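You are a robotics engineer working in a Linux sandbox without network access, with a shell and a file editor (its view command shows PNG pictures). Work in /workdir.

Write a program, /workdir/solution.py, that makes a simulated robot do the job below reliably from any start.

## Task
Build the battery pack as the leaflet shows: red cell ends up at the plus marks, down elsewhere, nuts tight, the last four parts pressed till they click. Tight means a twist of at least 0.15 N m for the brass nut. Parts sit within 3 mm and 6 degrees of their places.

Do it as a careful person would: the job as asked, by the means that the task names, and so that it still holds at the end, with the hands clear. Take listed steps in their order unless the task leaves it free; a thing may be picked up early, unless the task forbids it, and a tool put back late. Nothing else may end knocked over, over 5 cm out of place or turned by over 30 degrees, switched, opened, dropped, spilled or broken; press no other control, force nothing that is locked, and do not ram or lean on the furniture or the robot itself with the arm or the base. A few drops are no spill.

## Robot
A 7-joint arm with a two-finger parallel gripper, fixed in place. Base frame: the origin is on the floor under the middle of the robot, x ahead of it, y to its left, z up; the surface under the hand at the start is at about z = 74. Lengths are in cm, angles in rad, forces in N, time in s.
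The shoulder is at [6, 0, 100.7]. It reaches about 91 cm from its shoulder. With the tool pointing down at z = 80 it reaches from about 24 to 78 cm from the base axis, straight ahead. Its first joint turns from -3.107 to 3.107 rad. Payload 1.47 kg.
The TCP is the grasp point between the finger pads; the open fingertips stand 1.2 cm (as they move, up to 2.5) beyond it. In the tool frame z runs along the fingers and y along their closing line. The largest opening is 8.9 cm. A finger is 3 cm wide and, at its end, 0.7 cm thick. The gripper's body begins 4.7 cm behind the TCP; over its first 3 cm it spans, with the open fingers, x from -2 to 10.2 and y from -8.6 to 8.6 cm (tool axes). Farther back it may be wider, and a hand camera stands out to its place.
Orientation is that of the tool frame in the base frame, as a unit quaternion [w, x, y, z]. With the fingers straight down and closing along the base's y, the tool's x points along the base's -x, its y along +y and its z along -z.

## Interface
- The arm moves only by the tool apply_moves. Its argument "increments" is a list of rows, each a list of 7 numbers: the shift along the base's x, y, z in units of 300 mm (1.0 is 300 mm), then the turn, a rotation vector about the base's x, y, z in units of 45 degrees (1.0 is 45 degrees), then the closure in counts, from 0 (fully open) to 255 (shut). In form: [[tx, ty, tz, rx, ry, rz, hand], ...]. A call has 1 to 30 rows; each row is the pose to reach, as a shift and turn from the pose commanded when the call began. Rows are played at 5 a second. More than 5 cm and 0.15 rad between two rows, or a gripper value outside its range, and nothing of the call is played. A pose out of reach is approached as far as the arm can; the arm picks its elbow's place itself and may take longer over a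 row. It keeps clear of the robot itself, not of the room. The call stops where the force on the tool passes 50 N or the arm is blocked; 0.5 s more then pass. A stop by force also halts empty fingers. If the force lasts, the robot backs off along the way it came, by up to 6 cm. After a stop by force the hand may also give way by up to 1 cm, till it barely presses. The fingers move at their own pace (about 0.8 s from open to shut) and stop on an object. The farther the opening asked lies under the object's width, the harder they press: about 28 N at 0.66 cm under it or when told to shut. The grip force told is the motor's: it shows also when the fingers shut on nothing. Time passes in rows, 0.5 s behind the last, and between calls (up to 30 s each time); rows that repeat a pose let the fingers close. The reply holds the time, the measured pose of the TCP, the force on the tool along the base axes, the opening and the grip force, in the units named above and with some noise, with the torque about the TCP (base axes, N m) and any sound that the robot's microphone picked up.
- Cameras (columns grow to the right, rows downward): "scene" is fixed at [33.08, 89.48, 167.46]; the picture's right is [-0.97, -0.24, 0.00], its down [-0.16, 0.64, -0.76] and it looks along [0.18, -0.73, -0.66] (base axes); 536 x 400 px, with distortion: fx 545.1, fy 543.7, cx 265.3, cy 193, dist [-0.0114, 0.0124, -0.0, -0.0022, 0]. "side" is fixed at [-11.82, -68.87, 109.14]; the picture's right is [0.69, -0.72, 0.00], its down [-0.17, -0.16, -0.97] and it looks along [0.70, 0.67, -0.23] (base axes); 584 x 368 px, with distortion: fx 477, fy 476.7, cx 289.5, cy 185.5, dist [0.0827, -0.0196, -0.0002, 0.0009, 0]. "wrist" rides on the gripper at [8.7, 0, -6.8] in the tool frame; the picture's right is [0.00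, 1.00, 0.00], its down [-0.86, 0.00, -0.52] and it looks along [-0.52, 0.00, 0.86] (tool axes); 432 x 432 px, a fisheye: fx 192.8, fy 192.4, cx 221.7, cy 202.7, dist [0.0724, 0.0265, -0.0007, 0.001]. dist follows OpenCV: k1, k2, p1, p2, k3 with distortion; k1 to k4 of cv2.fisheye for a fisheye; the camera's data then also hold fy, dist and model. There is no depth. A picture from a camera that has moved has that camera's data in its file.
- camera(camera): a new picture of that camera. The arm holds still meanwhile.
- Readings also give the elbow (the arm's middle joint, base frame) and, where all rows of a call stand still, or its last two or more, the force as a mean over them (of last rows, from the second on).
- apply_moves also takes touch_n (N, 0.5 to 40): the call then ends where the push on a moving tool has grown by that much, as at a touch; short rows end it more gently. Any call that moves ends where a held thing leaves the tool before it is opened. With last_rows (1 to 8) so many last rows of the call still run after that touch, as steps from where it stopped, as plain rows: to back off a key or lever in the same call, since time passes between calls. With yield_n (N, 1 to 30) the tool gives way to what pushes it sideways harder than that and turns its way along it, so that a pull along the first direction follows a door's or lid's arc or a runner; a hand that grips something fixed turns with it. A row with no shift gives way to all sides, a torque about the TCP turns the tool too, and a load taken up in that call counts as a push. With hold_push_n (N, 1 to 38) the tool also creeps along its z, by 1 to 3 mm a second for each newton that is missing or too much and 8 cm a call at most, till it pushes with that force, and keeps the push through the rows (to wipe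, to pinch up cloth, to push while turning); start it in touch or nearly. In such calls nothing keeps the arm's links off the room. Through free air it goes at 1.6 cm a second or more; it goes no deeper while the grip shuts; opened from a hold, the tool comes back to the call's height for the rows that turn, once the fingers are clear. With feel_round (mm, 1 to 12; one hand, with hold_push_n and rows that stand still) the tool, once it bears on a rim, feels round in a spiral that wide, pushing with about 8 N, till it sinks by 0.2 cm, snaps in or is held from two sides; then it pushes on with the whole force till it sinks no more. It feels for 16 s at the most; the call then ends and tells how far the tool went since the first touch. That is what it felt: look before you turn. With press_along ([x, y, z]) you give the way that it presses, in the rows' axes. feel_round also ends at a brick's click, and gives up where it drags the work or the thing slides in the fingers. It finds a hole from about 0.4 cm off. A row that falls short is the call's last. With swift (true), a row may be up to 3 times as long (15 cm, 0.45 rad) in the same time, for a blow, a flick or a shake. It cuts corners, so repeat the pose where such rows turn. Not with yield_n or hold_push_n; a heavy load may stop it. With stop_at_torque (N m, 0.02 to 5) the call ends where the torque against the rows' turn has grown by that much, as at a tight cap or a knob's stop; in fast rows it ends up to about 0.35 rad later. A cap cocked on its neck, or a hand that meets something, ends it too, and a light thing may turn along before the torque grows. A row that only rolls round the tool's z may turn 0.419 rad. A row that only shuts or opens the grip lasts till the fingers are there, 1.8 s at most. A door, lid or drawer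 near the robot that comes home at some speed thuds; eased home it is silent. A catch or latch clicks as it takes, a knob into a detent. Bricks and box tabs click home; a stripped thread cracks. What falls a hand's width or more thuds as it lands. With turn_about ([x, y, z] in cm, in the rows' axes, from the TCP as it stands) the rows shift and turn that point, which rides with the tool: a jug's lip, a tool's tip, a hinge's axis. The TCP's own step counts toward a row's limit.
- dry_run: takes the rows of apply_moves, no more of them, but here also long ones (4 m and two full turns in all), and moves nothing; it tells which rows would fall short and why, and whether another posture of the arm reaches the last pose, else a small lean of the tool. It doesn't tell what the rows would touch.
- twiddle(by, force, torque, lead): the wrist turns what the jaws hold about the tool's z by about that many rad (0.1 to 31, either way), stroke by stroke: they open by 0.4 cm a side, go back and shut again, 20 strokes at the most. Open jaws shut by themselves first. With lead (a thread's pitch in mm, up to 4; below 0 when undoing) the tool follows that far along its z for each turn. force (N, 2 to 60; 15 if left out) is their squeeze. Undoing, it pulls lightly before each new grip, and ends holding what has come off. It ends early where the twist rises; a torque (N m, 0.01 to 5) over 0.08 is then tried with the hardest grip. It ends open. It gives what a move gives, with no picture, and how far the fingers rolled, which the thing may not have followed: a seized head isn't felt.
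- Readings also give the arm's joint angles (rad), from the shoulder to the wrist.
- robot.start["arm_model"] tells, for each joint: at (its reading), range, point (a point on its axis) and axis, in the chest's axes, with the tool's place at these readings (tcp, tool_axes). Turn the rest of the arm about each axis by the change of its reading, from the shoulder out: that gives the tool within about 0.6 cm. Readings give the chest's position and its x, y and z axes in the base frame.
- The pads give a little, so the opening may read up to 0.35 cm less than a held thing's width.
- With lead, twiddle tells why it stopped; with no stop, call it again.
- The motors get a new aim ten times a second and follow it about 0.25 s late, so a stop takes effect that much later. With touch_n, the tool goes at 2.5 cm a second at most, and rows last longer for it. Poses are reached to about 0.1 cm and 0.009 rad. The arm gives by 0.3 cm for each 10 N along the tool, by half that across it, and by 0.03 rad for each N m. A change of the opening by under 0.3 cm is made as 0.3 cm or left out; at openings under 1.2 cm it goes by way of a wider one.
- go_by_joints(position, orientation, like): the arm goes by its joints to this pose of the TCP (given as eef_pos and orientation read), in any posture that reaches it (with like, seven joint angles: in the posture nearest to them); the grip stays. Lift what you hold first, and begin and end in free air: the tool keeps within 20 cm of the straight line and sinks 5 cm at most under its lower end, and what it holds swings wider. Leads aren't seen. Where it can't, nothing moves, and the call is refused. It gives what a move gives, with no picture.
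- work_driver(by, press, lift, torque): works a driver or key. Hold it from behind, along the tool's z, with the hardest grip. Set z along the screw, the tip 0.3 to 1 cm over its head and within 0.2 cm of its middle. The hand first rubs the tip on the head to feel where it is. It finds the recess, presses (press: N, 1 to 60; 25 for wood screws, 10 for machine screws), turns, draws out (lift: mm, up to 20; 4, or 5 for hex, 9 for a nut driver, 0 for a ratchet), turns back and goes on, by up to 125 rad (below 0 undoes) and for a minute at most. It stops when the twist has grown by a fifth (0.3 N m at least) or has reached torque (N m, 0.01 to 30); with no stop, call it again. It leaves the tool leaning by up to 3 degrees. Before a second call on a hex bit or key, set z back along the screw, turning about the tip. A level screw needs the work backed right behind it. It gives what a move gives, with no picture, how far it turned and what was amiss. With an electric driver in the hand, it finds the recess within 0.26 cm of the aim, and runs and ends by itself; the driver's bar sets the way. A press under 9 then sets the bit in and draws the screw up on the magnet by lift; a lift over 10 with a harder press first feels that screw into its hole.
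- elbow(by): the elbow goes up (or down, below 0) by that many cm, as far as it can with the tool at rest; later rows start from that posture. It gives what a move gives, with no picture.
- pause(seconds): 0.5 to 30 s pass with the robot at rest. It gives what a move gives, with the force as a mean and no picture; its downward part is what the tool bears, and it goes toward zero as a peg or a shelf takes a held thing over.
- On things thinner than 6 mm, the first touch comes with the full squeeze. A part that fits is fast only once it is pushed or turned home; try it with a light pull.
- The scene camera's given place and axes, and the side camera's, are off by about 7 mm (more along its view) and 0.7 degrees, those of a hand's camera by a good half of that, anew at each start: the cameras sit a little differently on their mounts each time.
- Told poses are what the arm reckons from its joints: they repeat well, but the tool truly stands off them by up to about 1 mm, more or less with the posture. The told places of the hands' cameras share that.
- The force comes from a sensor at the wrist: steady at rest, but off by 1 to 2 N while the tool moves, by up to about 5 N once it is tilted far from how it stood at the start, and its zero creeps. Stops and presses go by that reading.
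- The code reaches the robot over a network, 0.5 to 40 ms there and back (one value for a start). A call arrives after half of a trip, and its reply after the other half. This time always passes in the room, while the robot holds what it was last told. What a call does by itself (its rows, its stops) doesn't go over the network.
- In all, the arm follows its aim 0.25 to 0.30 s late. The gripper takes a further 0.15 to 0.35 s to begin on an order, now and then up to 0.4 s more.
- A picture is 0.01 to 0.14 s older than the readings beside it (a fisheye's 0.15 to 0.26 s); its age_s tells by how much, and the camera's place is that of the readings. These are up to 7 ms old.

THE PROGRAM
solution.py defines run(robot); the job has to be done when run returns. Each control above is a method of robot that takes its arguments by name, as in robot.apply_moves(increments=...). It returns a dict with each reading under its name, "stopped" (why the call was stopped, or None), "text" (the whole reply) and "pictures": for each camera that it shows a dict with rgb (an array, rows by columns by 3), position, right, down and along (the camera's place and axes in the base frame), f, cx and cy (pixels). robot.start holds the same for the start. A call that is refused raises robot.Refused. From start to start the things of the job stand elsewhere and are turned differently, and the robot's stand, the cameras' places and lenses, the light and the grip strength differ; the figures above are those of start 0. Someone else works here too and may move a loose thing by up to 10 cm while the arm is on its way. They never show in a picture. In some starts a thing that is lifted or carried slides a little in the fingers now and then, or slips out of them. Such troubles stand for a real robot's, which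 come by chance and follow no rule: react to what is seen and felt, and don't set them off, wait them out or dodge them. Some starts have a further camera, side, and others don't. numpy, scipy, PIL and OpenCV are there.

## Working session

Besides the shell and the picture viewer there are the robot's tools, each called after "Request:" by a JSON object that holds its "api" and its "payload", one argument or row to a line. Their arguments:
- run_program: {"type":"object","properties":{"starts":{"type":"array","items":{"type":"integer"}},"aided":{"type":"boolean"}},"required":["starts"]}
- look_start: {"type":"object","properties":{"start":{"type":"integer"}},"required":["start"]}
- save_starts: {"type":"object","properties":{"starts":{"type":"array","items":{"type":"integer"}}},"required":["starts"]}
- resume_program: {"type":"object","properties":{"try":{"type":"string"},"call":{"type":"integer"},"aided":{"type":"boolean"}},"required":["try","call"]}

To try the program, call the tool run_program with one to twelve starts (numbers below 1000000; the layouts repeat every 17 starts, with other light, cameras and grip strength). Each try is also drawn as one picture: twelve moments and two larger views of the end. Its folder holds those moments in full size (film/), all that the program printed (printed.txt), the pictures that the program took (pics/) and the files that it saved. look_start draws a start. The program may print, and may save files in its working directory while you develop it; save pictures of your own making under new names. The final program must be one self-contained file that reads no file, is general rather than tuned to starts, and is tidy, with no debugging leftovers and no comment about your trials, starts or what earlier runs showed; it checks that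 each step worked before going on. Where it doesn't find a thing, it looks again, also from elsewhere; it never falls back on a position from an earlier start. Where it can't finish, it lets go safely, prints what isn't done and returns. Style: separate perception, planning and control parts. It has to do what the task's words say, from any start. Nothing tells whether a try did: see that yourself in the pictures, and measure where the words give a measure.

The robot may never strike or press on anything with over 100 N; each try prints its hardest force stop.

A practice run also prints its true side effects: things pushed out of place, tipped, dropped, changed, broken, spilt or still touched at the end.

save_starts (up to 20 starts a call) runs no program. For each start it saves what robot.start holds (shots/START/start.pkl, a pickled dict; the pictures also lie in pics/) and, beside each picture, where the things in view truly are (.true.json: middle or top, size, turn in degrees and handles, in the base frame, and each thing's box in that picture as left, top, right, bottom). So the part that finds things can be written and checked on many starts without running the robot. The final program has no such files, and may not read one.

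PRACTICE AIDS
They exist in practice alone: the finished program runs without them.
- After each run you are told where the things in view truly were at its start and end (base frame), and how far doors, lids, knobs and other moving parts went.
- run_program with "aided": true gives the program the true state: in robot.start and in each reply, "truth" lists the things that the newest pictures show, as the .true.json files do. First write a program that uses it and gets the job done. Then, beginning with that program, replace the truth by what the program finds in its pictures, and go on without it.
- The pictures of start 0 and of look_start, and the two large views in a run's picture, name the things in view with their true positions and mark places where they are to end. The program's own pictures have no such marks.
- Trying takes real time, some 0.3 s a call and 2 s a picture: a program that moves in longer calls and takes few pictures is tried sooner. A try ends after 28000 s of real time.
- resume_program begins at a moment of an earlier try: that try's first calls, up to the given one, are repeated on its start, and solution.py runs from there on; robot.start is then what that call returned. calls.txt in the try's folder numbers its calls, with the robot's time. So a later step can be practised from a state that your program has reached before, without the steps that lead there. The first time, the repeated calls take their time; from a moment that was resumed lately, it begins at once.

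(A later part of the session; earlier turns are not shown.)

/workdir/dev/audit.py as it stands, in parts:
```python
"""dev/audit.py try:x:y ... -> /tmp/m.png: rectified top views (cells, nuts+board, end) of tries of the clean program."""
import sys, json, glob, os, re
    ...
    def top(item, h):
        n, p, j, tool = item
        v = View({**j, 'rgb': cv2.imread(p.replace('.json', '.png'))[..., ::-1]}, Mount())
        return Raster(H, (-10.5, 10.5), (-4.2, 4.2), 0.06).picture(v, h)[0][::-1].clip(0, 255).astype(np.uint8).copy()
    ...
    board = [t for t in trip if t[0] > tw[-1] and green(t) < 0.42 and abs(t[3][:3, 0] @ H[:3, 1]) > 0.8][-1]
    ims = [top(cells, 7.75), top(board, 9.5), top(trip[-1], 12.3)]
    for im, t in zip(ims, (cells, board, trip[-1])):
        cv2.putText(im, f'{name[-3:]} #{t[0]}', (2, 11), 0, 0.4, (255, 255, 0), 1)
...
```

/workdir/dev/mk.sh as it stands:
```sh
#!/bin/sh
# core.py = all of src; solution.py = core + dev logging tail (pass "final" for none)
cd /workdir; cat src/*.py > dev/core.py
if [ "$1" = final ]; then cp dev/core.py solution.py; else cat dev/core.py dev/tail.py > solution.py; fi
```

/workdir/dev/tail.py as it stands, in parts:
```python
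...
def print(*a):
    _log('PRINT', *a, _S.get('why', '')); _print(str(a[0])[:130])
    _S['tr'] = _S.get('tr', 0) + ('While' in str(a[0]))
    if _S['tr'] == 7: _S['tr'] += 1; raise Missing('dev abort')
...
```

```bash
cd /workdir; grep -H EVENT runs/059_start*/log.txt | cut -c6-200; grep -H -i 'EVENT' runs/049_start141/log.txt runs/040_start86/log.txt | grep -v 'left the tool' | cut -c6-260; grep -h '  screw' runs/059_start182/log.txt | cut -c1-90; python - <<'E'
import glob,re,numpy as np
F=[]
for f in glob.glob('runs/0[3-5]*/log.txt'):
    for l in open(f):
        if 'EVENT snap' in l:
            b=re.findall(r'\[([^\]]*)\]',l); F.append((round(float(b[0].split()[2])),float(b[1].split()[2])))
F=np.array(F)
for z in sorted(set(F[:,0])): print(z,(F[:,0]==z).sum(),np.percentile(F[F[:,0]==z,1],[0,50,90,100]))
E
for s in 055_start182 056_start193; do tail -125 runs/$s/calls.txt | awk 'NR>1{printf "%s%.1f ", substr($4,1,1),$2-t} {t=$2}'; echo; done
```

```text
059_start182/log.txt:1686 #165   EVENT snap None [57.72 -1.98 86.45] [-1.7  1.1 23.2] 0.0
059_start182/log.txt:1790 #176   EVENT snap None [57.63 -2.39 88.47] [-1.5  0.5 22.3] 0.0
059_start182/log.txt:1891 #187   EVENT snap None [57.65 -3.25 88.78] [ 0.3 -0.7 21.3] 0.0
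059_start182/log.txt:2001 #198   EVENT snap None [57.63  3.01 90.5 ] [ 1.5  0.9 24.7] 0.0
059_start193/log.txt:1504 #149   EVENT snap None [57.62 -7.02 86.4 ] [ 4.8 -2.  24.7] 0.0
059_start193/log.txt:1750 #176   EVENT snap None [57.61 -7.28 88.43] [-0.9 -0.4 28.2] 0.0
059_start193/log.txt:1852 #187   EVENT snap None [57.5  -8.2  88.74] [-0.2 -0.1 24.6] 0.0
059_start193/log.txt:2019 #205   EVENT snap None [57.52 -1.92 90.43] [ 4.  -1.1 23.1] 0.0
049_start141/log.txt:1855 #166   EVENT snap None [57.66 -1.99 86.41] [-1.7  0.2 24.2] 0.0
049_start141/log.txt:2069 #185   EVENT snap None [57.68 -2.27 88.46] [ 0.5 -0.9 19.3] 0.0
049_start141/log.txt:2191 #196   EVENT snap None [57.67 -3.17 88.79] [ 0.  -3.5 22.5] 0.0
049_start141/log.txt:2418 #215   EVENT snap stopped in row 1: the force on the tool passed its limit at 50 N (the readings are from after the stop); the c [57.58  2.98 90.52] [-0.2  0.3  0.2] 0.0
040_start86/log.txt:1518 #149   EVENT snap None [ 12.95 -52.59  86.42] [ 0.4 -5.  29.1] 0.0
040_start86/log.txt:1778 #176   EVENT snap None [ 12.64 -52.51  88.43] [-0.4 -0.5 19.7] 0.0
040_start86/log.txt:1875 #187   EVENT snap None [ 11.76 -52.56  88.77] [-2.2  0.3 18.3] 0.0
040_start86/log.txt:2060 #206   EVENT snap stopped in row 1: the force on the tool passed its limit at 50 N (the readings are from after the stop); the c [ 17.96 -52.53  90.51] [ 0.3 -0.9  0.2] 0.0
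 957 #118   screw 26.8 0.05 (18.5, False) [(141.0, 83.4)]
1002 #119   screw 8.3 0.05 (8.29, False) [(26.0, 83.3)]
1325 #147   screw 27.6 0.05 (19.199, False) [(134.0, 83.4)]
1372 #148   screw 8.4 0.05 (8.36, False) [(15.0, 83.3)]
1449 #152   screw 25.0 0.05 (9.826, True) [(159.0, 83.1)]
1504 #153   screw 25.0 0.05 (7.784, True) [(-71.0, 83.2)]
1540 #154   screw 12.0 0.21 (3.997, True) [(53.0, 83.1)]
1563 #155   screw 12.0 0.21 (0.175, True) [(158.0, 83.1)]
1586 #156   screw 12.0 0.21 (0.017, True) [(46.0, 83.1)]
1608 #157   screw 12.0 0.21 (0.017, True) [(159.0, 83.1)]
86.0 47 [17.5  25.1  29.94 34.1 ]
87.0 4 [18.1  26.8  29.98 31.3 ]
88.0 50 [17.4  22.5  30.02 33.3 ]
89.0 52 [15.5  22.8  29.99 31.6 ]
90.0 32 [15.1  19.9  24.21 25.7 ]
91.0 16 [ 0.2  19.05 20.6  27.7 ]
c0.1 a4.8 p1.0 c0.1 a3.6 a4.0 a4.7 p1.1 c0.0 a2.8 a1.9 a2.6 a1.4 a0.9 p1.1 c0.0 a1.2 a0.8 a0.8 a0.7 a4.0 a1.2 a1.1 a4.0 p1.1 c0.0 a4.0 p1.0 c0.1 a4.9 p1.0 c0.1 a1.6 a4.8 a0.8 a0.7 a0.8 a0.8 a3.2 a0.7 a0.8 a0.8 a0.7 a0.8 a1.4 a1.1 a4.0 p1.1 c0.0 a4.0 p1.1 c0.0 a4.8 p1.0 c0.0 a3.6 p1.0 c0.0 a5.0 p1.0 c0.1 a4.8 p1.0 c0.0 a3.9 a4.8 a5.2 p1.0 c0.0 a2.8 a1.4 a2.6 a3.6 a1.1 p1.1 c0.0 a1.5 a0.7 a0.8 a0.7 a2.8 a0.8 a0.7 a0.8 a0.7 a0.8 a1.4 a1.2 a1.1 a4.8 p1.1 c0.0 a4.8 p1.0 c0.0 a4.1 p1.0 c0.0 a2.1 a4.8 a0.7 a0.8 a0.8 a0.7 a2.8 a0.9 a0.8 a0.8 a0.7 a0.8 a0.8 a0.9 a1.2 a4.0 p1.0 c0.1 a4.8 p1.0 c0.0 a4.0 p1.1 c0.0 a2.2 a1.8 
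a0.7 a0.7 a0.8 a3.0 a0.7 a0.7 a0.7 a0.8 a0.7 a0.7 a1.4 a1.1 a4.0 p1.0 c0.0 a4.1 p1.0 c0.0 a4.8 p1.0 c0.0 a2.9 p1.0 c0.1 a4.7 p1.0 c0.1 a4.7 p1.0 c0.0 a29.1 a5.6 a5.1 p1.0 c0.1 a2.5 a1.4 a3.1 a5.4 p1.0 c0.0 a0.8 a0.7 a0.7 a0.7 a3.8 a1.1 a1.1 a3.6 p1.0 c0.0 a4.8 p1.0 c0.0 a4.0 p1.0 c0.0 a1.6 p1.0 c0.0 a4.0 p1.0 c0.0 a4.8 p1.0 c0.0 a2.8 a3.9 a5.1 p1.1 c0.0 a2.7 a1.4 a2.5 a2.0 a3.1 a1.2 p1.0 c0.0 a1.4 a0.7 a0.7 a2.4 a0.7 a0.7 a0.7 a0.8 a0.7 a1.3 a1.2 a1.1 a4.8 p1.0 c0.0 a3.9 p1.1 c0.0 a4.7 p1.0 c0.0 a2.0 a4.8 a0.7 a0.7 a2.9 a0.7 a0.8 a0.8 a0.7 a0.7 a0.7 a1.0 a1.1 a4.0 p1.0 c0.0 a4.8 p1.0 c0.0 a4.8 p1.0 c0.0 a1.9 a1.8 
```

```bash
cd /workdir && sh dev/mk.sh final && cp solution.py dev/final_v2.py && awk 'length>120{print FNR": "length}' solution.py; diff dev/final_v1.py solution.py
```

```text
1481c1481
<                 if cost < bound():
---
>                 if cost < bound() and not self.scrapes(part, choices[0] @ grip, fingers[:TIP_POINTS]):
1483a1484,1488
> 
>     def scrapes(self, part, tool, tips):
>         """Whether the fingertips would strike the part on their way down; each failed grip widens the margin."""
>         way = inv(part.pose) @ moved(tool, np.outer(np.arange(0.5, 4.5, 0.5), way_out(tool)))
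>         return part.kind.shape.distance(apply(way, tips + 0.1 * Z * min(len(self.scene.bumps), 3))).min() < 0.08
```

Request:
{"api": "run_program", "payload": {
  "starts": [194,195,196,197,198,199,200,201,202,203],
  "aided": false
}}

```text
start 194: the program ran to its end; ended at 2007 s after 935 calls; force stops 0; side effects: none; picture: runs/060_start194/film.png
truly, at the start (base frame, cm): battery cell middle [42.1, 41.6, 77.2], turned -94.0 degrees; battery cell middle [56.7, 32.3, 77.8], turned 90.0 degrees; battery cell middle [73.8, 24.7, 77.2], turned -55.0 degrees; battery cell middle [56.7, 36.7, 77.8], turned 90.0 degrees; battery cell middle [54.2, 43.1, 77.2], turned -136.0 degrees; battery cell middle [68.3, 26.0, 77.2], turned -41.0 degrees; battery cell middle [69.9, 36.7, 77.8], turned 90.0 degrees; battery cell middle [41.8, 26.4, 77.2], turned 162.0 degrees; battery cell middle [65.5, 32.3, 77.8], turned 90.0 degrees; battery cell middle [69.0, 42.5, 77.2], turned 13.0 degrees; contact plate middle [59.9, -16.5, 75.2], turned 71.0 degrees; brass nut middle [60.3, 26.4, 74.7], turned -106.0 degrees; brass nut middle [64.9, 17.9, 74.7], turned -177.0 degrees; circuit board middle [74.1, -20.7, 75.8], turned 29.0 degrees; pack case middle [45.5, -8.3, 77.0], turned 86.0 degrees; blade fuse middle [76.0, 4.5, 74.4], turned 36.0 degrees
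truly, at the end (base frame, cm): battery cell middle [56.3, 8.3, 78.5], turned 162.0 degrees; battery cell middle [58.8, 15.4, 78.5], turned 146.0 degrees; battery cell middle [58.8, 13.0, 78.5], turned 15.0 degrees; battery cell middle [56.2, 15.3, 78.5], turned 63.0 degrees; battery cell middle [56.2, 17.7, 78.5], turned -154.0 degrees; battery cell middle [58.8, 17.7, 78.5], turned -124.0 degrees; battery cell middle [56.2, 10.6, 78.5], turned 87.0 degrees; battery cell middle [58.9, 8.3, 78.5], turned -176.0 degrees; battery cell middle [58.8, 10.6, 78.5], turned 151.0 degrees; battery cell middle [56.3, 12.9, 78.5], turned 5.0 degrees; contact plate middle [57.6, 13.0, 82.6], turned 90.0 degrees; brass nut middle [57.6, 6.4, 83.1], turned 139.0 degrees; brass nut middle [57.6, 19.6, 83.1], turned 117.0 degrees; circuit board middle [57.6, 13.0, 83.3], turned 90.0 degrees; pack case middle [57.6, 13.0, 81.0], turned -90.0 degrees; blade fuse middle [57.5, 17.9, 86.4], turned 90.0 degrees
The battery pack is built.

start 195: the program ran to its end; ended at 1966 s after 904 calls; force stops 0; side effects: none; picture: runs/060_start195/film.png
truly, at the start (base frame, cm): battery cell middle [45.1, 36.2, 77.2], turned -128.0 degrees; battery cell middle [56.7, 32.3, 77.8], turned 90.0 degrees; battery cell middle [61.1, 32.3, 77.8], turned 90.0 degrees; battery cell middle [56.7, 36.7, 77.8], turned 90.0 degrees; battery cell middle [73.1, 43.0, 77.2], turned -19.0 degrees; battery cell middle [67.5, 22.9, 77.2], turned -159.0 degrees; battery cell middle [69.9, 36.7, 77.8], turned 90.0 degrees; battery cell middle [42.3, 28.8, 77.2], turned -137.0 degrees; battery cell middle [65.5, 32.3, 77.8], turned 90.0 degrees; battery cell middle [61.1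, 36.7, 77.8], turned 90.0 degrees; contact plate middle [65.3, 7.9, 75.7], turned -90.0 degrees; brass nut middle [72.1, 25.9, 74.7], turned -16.0 degrees; brass nut middle [76.7, 19.1, 74.7], turned 139.0 degrees; circuit board middle [72.8, -1.7, 75.0], turned -93.0 degrees; pack case middle [52.7, -14.2, 79.0], turned -93.0 degrees; blade fuse middle [50.9, 6.3, 74.8], turned -66.0 degrees
truly, at the end (base frame, cm): battery cell middle [56.3, 13.0, 78.5], turned -153.0 degrees; battery cell middle [58.8, 15.4, 78.5], turned 146.0 degrees; battery cell middle [58.8, 13.0, 78.5], turned 147.0 degrees; battery cell middle [56.2, 15.4, 78.5], turned 50.0 degrees; battery cell middle [56.3, 8.3, 78.5], turned 65.0 degrees; battery cell middle [58.8, 17.7, 78.5], turned 116.0 degrees; battery cell middle [56.3, 10.6, 78.5], turned 97.0 degrees; battery cell middle [58.9, 8.3, 78.5], turned -107.0 degrees; battery cell middle [58.8, 10.6, 78.5], turned 145.0 degrees; battery cell middle [56.2, 17.7, 78.5], turned 4.0 degrees; contact plate middle [57.6, 12.9, 82.6], turned -91.0 degrees; brass nut middle [57.5, 19.6, 83.1], turned 44.0 degrees; brass nut middle [57.6, 6.4, 83.1], turned 161.0 degrees; circuit board middle [57.6, 12.9, 83.3], turned -90.0 degrees; pack case middle [57.6, 13.0, 81.0], turned -90.0 degrees; blade fuse middle [57.5, 18.0, 86.4], turned -90.0 degrees
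The battery pack is built.

start 196: the program ran to its end; ended at 2134 s after 979 calls; force stops 0; side effects: none; picture: runs/060_start196/film.png
truly, at the start (base frame, cm): battery cell middle [45.8, 21.5, 77.2], turned -137.0 degrees; battery cell middle [59.6, 13.4, 77.8], turned 83.0 degrees; battery cell middle [71.6, 2.8, 77.2], turned -56.0 degrees; battery cell middle [60.1, 17.8, 77.8], turned 83.0 degrees; battery cell middle [68.8, 16.7, 77.8], turned 83.0 degrees; battery cell middle [72.7, 11.8, 77.8], turned 83.0 degrees; battery cell middle [73.2, 16.2, 77.8], turned 83.0 degrees; battery cell middle [49.1, 12.1, 77.2], turned -106.0 degrees; battery cell middle [68.3, 12.3, 77.8], turned 83.0 degrees; battery cell middle [64.5, 17.2, 77.8], turned 83.0 degrees; contact plate middle [54.6, -29.4, 75.8], turned 73.0 degrees; brass nut middle [66.9, 5.9, 74.7], turned 23.0 degrees; brass nut middle [76.6, 1.2, 74.7], turned 78.0 degrees; circuit board middle [64.9, -41.1, 76.2], turned -129.0 degrees; pack case middle [46.9, -7.6, 77.0], turned 112.0 degrees; blade fuse middle [80.2, -24.8, 74.4], turned -140.0 degrees
truly, at the end (base frame, cm): battery cell middle [61.3, -11.7, 78.5], turned 130.0 degrees; battery cell middle [63.9, -9.3, 78.5], turned -75.0 degrees; battery cell middle [63.9, -2.2, 78.5], turned -117.0 degrees; battery cell middle [61.2, -4.6, 78.5], turned 67.0 degrees; battery cell middle [61.3, -7.0, 78.5], turned 56.0 degrees; battery cell middle [63.9, -7.0, 78.5], turned 19.0 degrees; battery cell middle [61.3, -9.3, 78.5], turned 53.0 degrees; battery cell middle [63.9, -11.7, 78.5], turned -66.0 degrees; battery cell middle [63.9, -4.6, 78.5], turned 26.0 degrees; battery cell middle [61.3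, -2.3, 78.5], turned 101.0 degrees; contact plate middle [62.6, -6.9, 82.6], turned 90.0 degrees; brass nut middle [62.6, -0.4, 83.1], turned -152.0 degrees; brass nut middle [62.6, -13.6, 83.1], turned 62.0 degrees; circuit board middle [62.6, -6.9, 83.3], turned -90.0 degrees; pack case middle [62.6, -7.0, 81.0], turned -90.0 degrees; blade fuse middle [62.6, -1.9, 86.4], turned 90.0 degrees
The battery pack is built.

start 197: the program ran to its end; ended at 2142 s after 970 calls; force stops 0; side effects: none; picture: runs/060_start197/film.png
truly, at the start (base frame, cm): battery cell middle [46.5, 39.3, 77.2], turned -118.0 degrees; battery cell middle [56.4, 23.9, 77.8], turned 90.0 degrees; battery cell middle [60.8, 23.9, 77.8], turned 90.0 degrees; battery cell middle [56.4, 28.3, 77.8], turned 90.0 degrees; battery cell middle [65.2, 28.3, 77.8], turned 90.0 degrees; battery cell middle [76.1, 35.3, 77.2], turned -117.0 degrees; battery cell middle [69.6, 28.3, 77.8], turned 90.0 degrees; battery cell middle [52.0, 24.0, 77.8], turned 90.0 degrees; battery cell middle [65.2, 23.9, 77.8], turned 90.0 degrees; battery cell middle [65.9, 35.6, 77.2], turned -22.0 degrees; contact plate middle [61.0, -14.7, 76.4], turned 93.0 degrees; brass nut middle [77.7, 9.0, 74.7], turned 174.0 degrees; brass nut middle [66.7, 17.7, 74.7], turned 73.0 degrees; circuit board middle [68.3, -6.4, 75.2], turned 109.0 degrees; pack case middle [42.6, -3.8, 77.0], turned -77.0 degrees; blade fuse middle [76.6, 28.7, 74.4], turned -3.0 degrees
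truly, at the end (base frame, cm): battery cell middle [56.3, 3.3, 78.5], turned 145.0 degrees; battery cell middle [58.9, 10.3, 78.5], turned -58.0 degrees; battery cell middle [58.9, 12.7, 78.5], turned 11.0 degrees; battery cell middle [56.3, 10.3, 78.5], turned 71.0 degrees; battery cell middle [58.9, 3.2, 78.5], turned 128.0 degrees; battery cell middle [56.3, 8.0, 78.5], turned -116.0 degrees; battery cell middle [56.3, 5.6, 78.5], turned 75.0 degrees; battery cell middle [58.9, 7.9, 78.5], turned 144.0 degrees; battery cell middle [58.9, 5.6, 78.5], turned 145.0 degrees; battery cell middle [56.2, 12.7, 78.5], turned -41.0 degrees; contact plate middle [57.6, 8.0, 82.6], turned -90.0 degrees; brass nut middle [57.6, 1.4, 83.1], turned -105.0 degrees; brass nut middle [57.6, 14.6, 83.1], turned -32.0 degrees; circuit board middle [57.6, 8.0, 83.3], turned -90.0 degrees; pack case middle [57.6, 8.0, 81.0], turned -90.0 degrees; blade fuse middle [57.6, 12.9, 86.4], turned -90.0 degrees
The battery pack is built.

start 198: the program ran to its end; ended at 2149 s after 1006 calls; force stops 0; side effects: none; picture: runs/060_start198/film.png
truly, at the start (base frame, cm): battery cell middle [44.5, 12.1, 77.2], turned -24.0 degrees; battery cell middle [56.7, 12.3, 77.8], turned 90.0 degrees; battery cell middle [61.1, 12.3, 77.8], turned 90.0 degrees; battery cell middle [56.7, 16.7, 77.8], turned 90.0 degrees; battery cell middle [55.0, 25.3, 77.2], turned -46.0 degrees; battery cell middle [78.9, -1.9, 77.2], turned -14.0 degrees; battery cell middle [69.9, 16.7, 77.8], turned 90.0 degrees; battery cell middle [44.9, 4.2, 77.2], turned -45.0 degrees; battery cell middle [65.5, 12.3, 77.8], turned 90.0 degrees; battery cell middle [59.4, 26.7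, 77.2], turned -163.0 degrees; contact plate middle [63.8, -37.2, 76.2], turned 47.0 degrees; brass nut middle [70.9, 6.3, 74.7], turned -40.0 degrees; brass nut middle [64.3, 0.8, 74.7], turned -154.0 degrees; circuit board middle [73.1, -15.8, 74.6], turned -10.0 degrees; pack case middle [43.2, -25.0, 77.0], turned -137.0 degrees; blade fuse middle [68.3, 24.7, 74.4], turned -172.0 degrees
truly, at the end (base frame, cm): battery cell middle [56.3, -2.3, 78.5], turned -19.0 degrees; battery cell middle [58.9, -4.7, 78.5], turned 34.0 degrees; battery cell middle [58.9, -7.0, 78.5], turned -15.0 degrees; battery cell middle [56.3, -4.7, 78.5], turned 96.0 degrees; battery cell middle [56.3, -7.0, 78.5], turned -50.0 degrees; battery cell middle [58.9, -11.7, 78.5], turned 71.0 degrees; battery cell middle [56.3, -9.4, 78.5], turned 93.0 degrees; battery cell middle [58.9, -2.3, 78.5], turned -110.0 degrees; battery cell middle [58.9, -9.4, 78.5], turned -11.0 degrees; battery cell middle [56.3, -11.7, 78.5], turned 116.0 degrees; contact plate middle [57.6, -7.1, 82.6], turned 89.0 degrees; brass nut middle [57.6, -13.6, 83.1], turned -78.0 degrees; brass nut middle [57.6, -0.4, 83.1], turned -127.0 degrees; circuit board middle [57.6, -7.1, 83.3], turned -90.0 degrees; pack case middle [57.6, -7.0, 81.0], turned -90.0 degrees; blade fuse middle [57.6, -2.1, 86.4], turned -90.0 degrees
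While placing the right nut: the nut has moved
While placing the case: stopped in row 5: the held thing left the tool; the commanded pose is now the measured one
The battery pack is built.

start 199: the program ran to its end; ended at 2029 s after 939 calls; force stops 0; side effects: none; picture: runs/060_start199/film.png
truly, at the start (base frame, cm): battery cell middle [30.1, 13.3, 77.2], turned 171.0 degrees; battery cell middle [56.7, 17.3, 77.8], turned 90.0 degrees; battery cell middle [61.9, 10.8, 77.2], turned 66.0 degrees; battery cell middle [56.7, 21.7, 77.8], turned 90.0 degrees; battery cell middle [61.5, 26.0, 77.2], turned 79.0 degrees; battery cell middle [73.5, 4.7, 77.2], turned -81.0 degrees; battery cell middle [69.9, 21.7, 77.8], turned 90.0 degrees; battery cell middle [46.0, 0.5, 77.2], turned -141.0 degrees; battery cell middle [65.5, 17.3, 77.8], turned 90.0 degrees; battery cell middle [61.1, 21.7, 77.8], turned 90.0 degrees; contact plate middle [64.0, -19.9, 76.3], turned -99.0 degrees; brass nut middle [70.0, 9.1, 74.7], turned 82.0 degrees; brass nut middle [66.6, 0.6, 74.7], turned 73.0 degrees; circuit board middle [71.7, -24.0, 76.2], turned 77.0 degrees; pack case middle [53.1, -28.7, 79.0], turned -93.0 degrees; blade fuse middle [65.0, 36.1, 74.4], turned -46.0 degrees
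truly, at the end (base frame, cm): battery cell middle [56.3, -6.7, 78.5], turned 17.0 degrees; battery cell middle [58.8, 0.4, 78.5], turned 144.0 degrees; battery cell middle [58.8, -1.9, 78.5], turned -34.0 degrees; battery cell middle [56.2, 0.4, 78.5], turned 56.0 degrees; battery cell middle [56.2, -1.9, 78.5], turned 58.0 degrees; battery cell middle [58.9, -6.6, 78.5], turned 157.0 degrees; battery cell middle [56.2, -4.3, 78.5], turned 80.0 degrees; battery cell middle [58.8, 2.8, 78.5], turned 152.0 degrees; battery cell middle [58.8, -4.3, 78.5], turned -11.0 degrees; battery cell middle [56.2, 2.8, 78.5], turned -6.0 degrees; contact plate middle [57.6, -1.9, 82.6], turned -90.0 degrees; brass nut middle [57.6, -8.6, 83.1], turned 30.0 degrees; brass nut middle [57.6, 4.6, 83.1], turned 16.0 degrees; circuit board middle [57.6, -1.9, 83.3], turned 91.0 degrees; pack case middle [57.6, -2.0, 81.0], turned -90.0 degrees; blade fuse middle [57.5, 3.0, 86.4], turned -90.0 degrees
While placing cell 5 of the front row: stopped in row 5: the held thing left the tool; the commanded pose is now the measured one
The battery pack is built.

start 200: the program ran to its end; ended at 2029 s after 942 calls; force stops 0; side effects: none; picture: runs/060_start200/film.png
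truly, at the start (base frame, cm): battery cell middle [34.2, 30.8, 77.2], turned -72.0 degrees; battery cell middle [56.7, 32.3, 77.8], turned 90.0 degrees; battery cell middle [48.8, 23.1, 77.2], turned 118.0 degrees; battery cell middle [56.7, 36.7, 77.8], turned 90.0 degrees; battery cell middle [50.9, 45.9, 77.2], turned -28.0 degrees; battery cell middle [78.1, 22.6, 77.2], turned 95.0 degrees; battery cell middle [69.9, 36.7, 77.8], turned 90.0 degrees; battery cell middle [39.6, 20.5, 77.2], turned -51.0 degrees; battery cell middle [65.5, 32.3, 77.8], turned 90.0 degrees; battery cell middle [57.4, 41.5, 77.2], turned 64.0 degrees; contact plate middle [63.5, -16.2, 76.0], turned -126.0 degrees; brass nut middle [64.4, 11.6, 74.7], turned -105.0 degrees; brass nut middle [66.2, 24.3, 74.7], turned -2.0 degrees; circuit board middle [75.5, -1.7, 75.0], turned -21.0 degrees; pack case middle [43.7, 1.2, 77.0], turned 97.0 degrees; blade fuse middle [44.5, -17.1, 74.4], turned 137.0 degrees
truly, at the end (base frame, cm): battery cell middle [56.3, 13.0, 78.5], turned -107.0 degrees; battery cell middle [58.9, 15.4, 78.5], turned 146.0 degrees; battery cell middle [58.9, 17.8, 78.5], turned 29.0 degrees; battery cell middle [56.3, 15.4, 78.5], turned 72.0 degrees; battery cell middle [56.4, 8.4, 78.5], turned -135.0 degrees; battery cell middle [58.9, 8.4, 78.5], turned 141.0 degrees; battery cell middle [56.3, 10.7, 78.5], turned 87.0 degrees; battery cell middle [58.9, 13.0, 78.5], turned 10.0 degrees; battery cell middle [58.9, 10.7, 78.5], turned 147.0 degrees; battery cell middle [56.3, 17.8, 78.5], turned 9.0 degrees; contact plate middle [57.7, 13.0, 82.6], turned -90.0 degrees; brass nut middle [57.6, 19.6, 83.1], turned -114.0 degrees; brass nut middle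 [57.6, 6.4, 83.1], turned 45.0 degrees; circuit board middle [57.7, 13.0, 83.3], turned 90.0 degrees; pack case middle [57.6, 13.0, 81.0], turned -90.0 degrees; blade fuse middle [57.6, 18.1, 86.4], turned 90.0 degrees
The battery pack is built.

start 201: the program ran to its end; ended at 2126 s after 974 calls; force stops 0; side effects: none; picture: runs/060_start201/film.png
truly, at the start (base frame, cm): battery cell middle [40.4, 20.6, 77.2], turned 85.0 degrees; battery cell middle [56.7, 27.3, 77.8], turned 90.0 degrees; battery cell middle [48.3, 17.7, 77.2], turned -21.0 degrees; battery cell middle [56.7, 31.7, 77.8], turned 90.0 degrees; battery cell middle [57.4, 37.4, 77.2], turned 18.0 degrees; battery cell middle [75.9, 21.0, 77.2], turned -11.0 degrees; battery cell middle [69.9, 31.7, 77.8], turned 90.0 degrees; battery cell middle [52.1, 21.6, 77.2], turned 164.0 degrees; battery cell middle [65.5, 27.3, 77.8], turned 90.0 degrees; battery cell middle [61.1, 31.7, 77.8], turned 90.0 degrees; contact plate middle [66.6, -12.8, 76.4], turned -98.0 degrees; brass nut middle [67.4, 18.6, 74.7], turned 68.0 degrees; brass nut middle [74.9, 4.8, 74.7], turned -46.0 degrees; circuit board middle [66.4, 5.6, 76.3], turned -16.0 degrees; pack case middle [45.9, -9.3, 77.0], turned -88.0 degrees; blade fuse middle [45.5, 11.5, 74.4], turned 31.0 degrees
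truly, at the end (base frame, cm): battery cell middle [58.9, 3.3, 78.5], turned 112.0 degrees; battery cell middle [58.9, 10.4, 78.5], turned 150.0 degrees; battery cell middle [58.9, 12.7, 78.5], turned -95.0 degrees; battery cell middle [56.3, 10.4, 78.5], turned 70.0 degrees; battery cell middle [56.3, 3.3, 78.5], turned -70.0 degrees; battery cell middle [56.3, 12.7, 78.5], turned -18.0 degrees; battery cell middle [56.3, 5.7, 78.5], turned 87.0 degrees; battery cell middle [58.9, 8.0, 78.5], turned -138.0 degrees; battery cell middle [58.9, 5.7, 78.5], turned 153.0 degrees; battery cell middle [56.3, 8.0, 78.5], turned 70.0 degrees; contact plate middle [57.6, 8.0, 82.6], turned 90.0 degrees; brass nut middle [57.6, 14.6, 83.1], turned -70.0 degrees; brass nut middle [57.6, 1.4, 83.1], turned 38.0 degrees; circuit board middle [57.6, 8.0, 83.3], turned 90.0 degrees; pack case middle [57.6, 8.0, 81.0], turned -90.0 degrees; blade fuse middle [57.6, 12.9, 86.4], turned 90.0 degrees
The battery pack is built.

start 202: the program ran to its end; ended at 1999 s after 935 calls; force stops 0; side effects: none; picture: runs/060_start202/film.png
truly, at the start (base frame, cm): battery cell middle [47.8, 39.5, 77.2], turned -97.0 degrees; battery cell middle [61.7, 27.3, 77.8], turned 90.0 degrees; battery cell middle [67.9, 22.9, 77.2], turned 62.0 degrees; battery cell middle [61.7, 31.7, 77.8], turned 90.0 degrees; battery cell middle [57.0, 40.3, 77.2], turned -119.0 degrees; battery cell middle [80.3, 14.1, 77.2], turned -64.0 degrees; battery cell middle [74.9, 31.7, 77.8], turned 90.0 degrees; battery cell middle [53.1, 19.0, 77.2], turned 55.0 degrees; battery cell middle [70.5, 27.3, 77.8], turned 90.0 degrees; battery cell middle [66.1, 35.1, 77.2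], turned -54.0 degrees; contact plate middle [73.8, -11.6, 75.4], turned 135.0 degrees; brass nut middle [73.7, 21.9, 74.7], turned -34.0 degrees; brass nut middle [75.9, 12.0, 74.7], turned 118.0 degrees; circuit board middle [76.6, -26.6, 75.8], turned 135.0 degrees; pack case middle [45.5, -15.9, 77.0], turned 58.0 degrees; blade fuse middle [50.8, 9.3, 74.4], turned 81.0 degrees
truly, at the end (base frame, cm): battery cell middle [61.3, 3.3, 78.5], turned 160.0 degrees; battery cell middle [63.8, 10.4, 78.5], turned 151.0 degrees; battery cell middle [63.9, 8.0, 78.5], turned 136.0 degrees; battery cell middle [61.2, 10.4, 78.5], turned 72.0 degrees; battery cell middle [61.2, 8.0, 78.5], turned -139.0 degrees; battery cell middle [63.9, 3.3, 78.5], turned -18.0 degrees; battery cell middle [61.3, 5.7, 78.5], turned 87.0 degrees; battery cell middle [63.9, 12.7, 78.5], turned -34.0 degrees; battery cell middle [63.8, 5.7, 78.5], turned 157.0 degrees; battery cell middle [61.2, 12.7, 78.5], turned -73.0 degrees; contact plate middle [62.6, 8.0, 82.6], turned -90.0 degrees; brass nut middle [62.6, 1.4, 83.1], turned -48.0 degrees; brass nut middle [62.6, 14.6, 83.1], turned 23.0 degrees; circuit board middle [62.6, 8.0, 83.3], turned -90.0 degrees; pack case middle [62.6, 8.0, 81.0], turned -90.0 degrees; blade fuse middle [62.6, 13.0, 86.4], turned 90.0 degrees
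The battery pack is built.

start 203: the program ran to its end; ended at 2113 s after 981 calls; force stops 0; side effects: none; picture: runs/060_start203/film.png
truly, at the start (base frame, cm): battery cell middle [36.2, 3.8, 77.2], turned 73.0 degrees; battery cell middle [61.7, 12.3, 77.8], turned 90.0 degrees; battery cell middle [65.6, 8.7, 77.2], turned 124.0 degrees; battery cell middle [61.7, 16.7, 77.8], turned 90.0 degrees; battery cell middle [70.5, 16.7, 77.8], turned 90.0 degrees; battery cell middle [71.9, 6.3, 77.2], turned -144.0 degrees; battery cell middle [74.9, 16.7, 77.8], turned 90.0 degrees; battery cell middle [45.9, 12.5, 77.2], turned -115.0 degrees; battery cell middle [70.5, 12.3, 77.8], turned 90.0 degrees; battery cell middle [63.6, 28.0, 77.2], turned -95.0 degrees; contact plate middle [49.3, -25.6, 74.8], turned -99.0 degrees; brass nut middle [69.4, -1.3, 74.7], turned 151.0 degrees; brass nut middle [75.8, -2.7, 74.7], turned -84.0 degrees; circuit board middle [68.7, -36.3, 75.8], turned 73.0 degrees; pack case middle [59.7, -38.5, 77.0], turned 91.0 degrees; blade fuse middle [45.2, -11.5, 74.4], turned 113.0 degrees
truly, at the end (base frame, cm): battery cell middle [61.3, -7.0, 78.5], turned 69.0 degrees; battery cell middle [63.9, -4.6, 78.5], turned 33.0 degrees; battery cell middle [63.9, -2.3, 78.5], turned 48.0 degrees; battery cell middle [61.3, -4.6, 78.5], turned 96.0 degrees; battery cell middle [63.9, -11.7, 78.5], turned 139.0 degrees; battery cell middle [63.9, -7.0, 78.5], turned 114.0 degrees; battery cell middle [61.3, -9.3, 78.5], turned 107.0 degrees; battery cell middle [61.3, -2.3, 78.5], turned -118.0 degrees; battery cell middle [63.9, -9.3, 78.5], turned 27.0 degrees; battery cell middle [61.3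, -11.7, 78.5], turned 174.0 degrees; contact plate middle [62.6, -7.0, 82.6], turned -90.0 degrees; brass nut middle [62.6, -0.4, 83.1], turned 106.0 degrees; brass nut middle [62.6, -13.6, 83.1], turned -176.0 degrees; circuit board middle [62.6, -7.0, 83.3], turned 90.0 degrees; pack case middle [62.6, -7.0, 81.0], turned -91.0 degrees; blade fuse middle [62.6, -2.1, 86.4], turned 89.0 degrees
The battery pack is built.
```

```bash
cd /workdir && python - <<'E'
import re
s=open('dev/audit.py').read()
s=re.sub(r"    board = \[t for.*\n","",s)
s=s.replace("top(board, 9.5), ","").replace("(cells, board, trip[-1])","(cells, trip[-1])")
open('dev/audit.py','w').write(s)
E
python dev/audit.py 060_start194:57.6:13 060_start195:57.6:13 060_start196:62.6:-7 060_start197:57.6:8 060_start198:57.6:-7 060_start199:57.6:-2 060_start200:57.6:13 060_start201:57.6:8 060_start202:62.6:8 060_start203:62.6:-7 && cp /tmp/m.png /tmp/a.png && python dev/audit.py 056_start184:57.6:8 056_start185:62.6:8 056_start186:62.6:-7 056_start187:62.6:-7 056_start188:13:-52.6:180 056_start189:57.6:-2 056_start190:62.6:-7 056_start191:57.6:13 056_start192:57.6:-2 056_start193:57.6:-7 && python -c "
import cv2,numpy as np
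cv2.imwrite('/tmp/m2.png',cv2.resize(np.hstack([cv2.imread('/tmp/a.png'),cv2.imread('/tmp/m.png')]),None,fx=.8,fy=.8,interpolation=cv2.INTER_AREA))"; cmp solution.py runs/060_start203/solution.py && echo "solution.py is the file that was tried"
```

```text
solution.py is the file that was tried
```

View /tmp/m2.png

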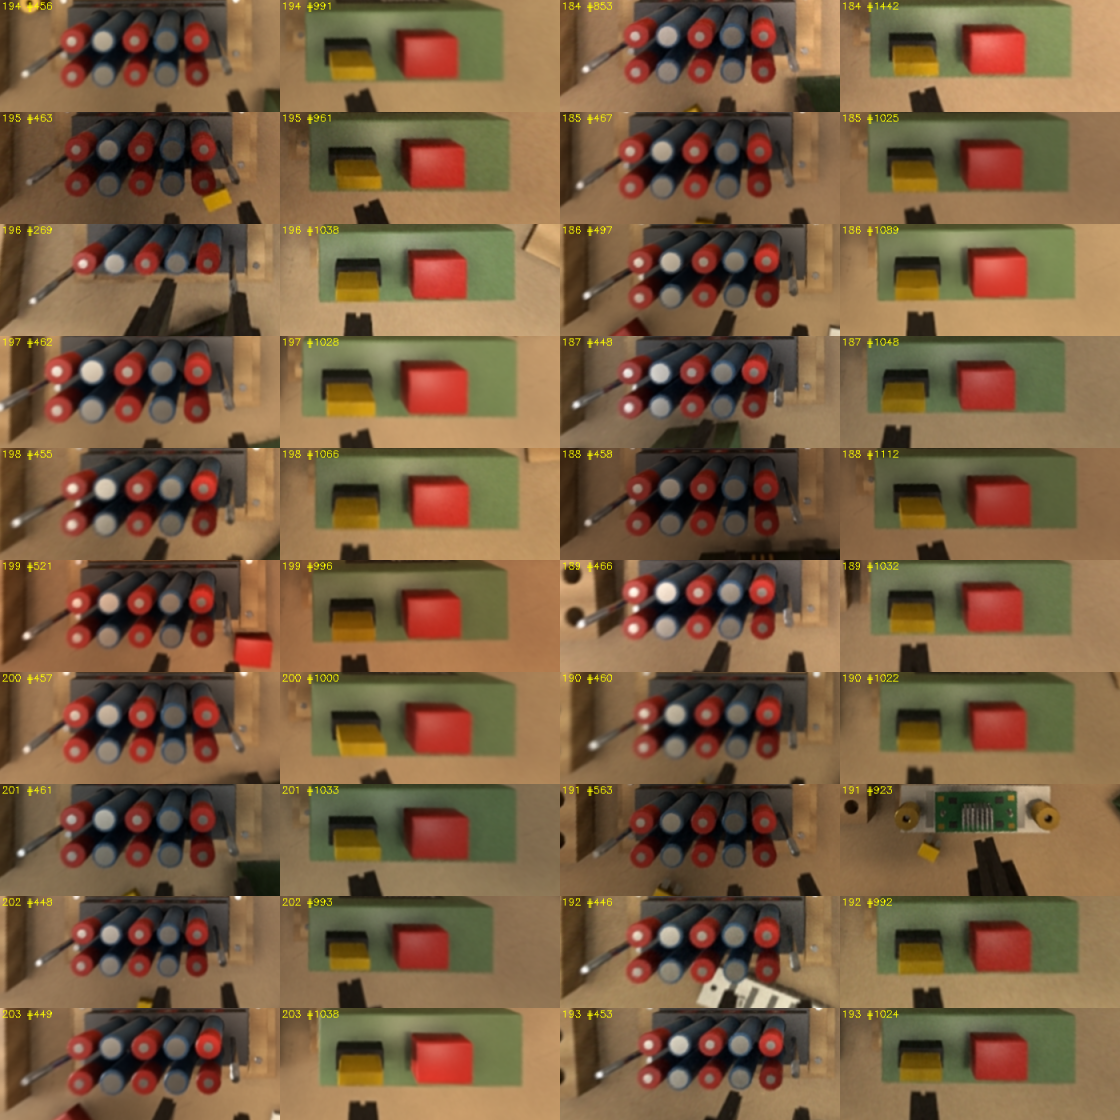

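```bash
cd /workdir && sed 's/^    cells = .*/    cells = [t for t in trip if t[0] < tw[0] and white(t) < 0.55][-1]/' dev/audit.py > /tmp/audit2.py && python /tmp/audit2.py 060_start196:62.6:-7
```

```text
(no output)
```

View /tmp/m.png

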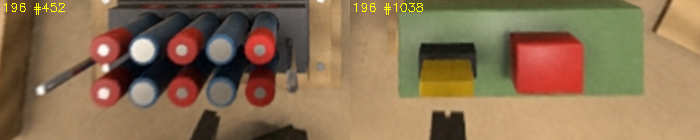

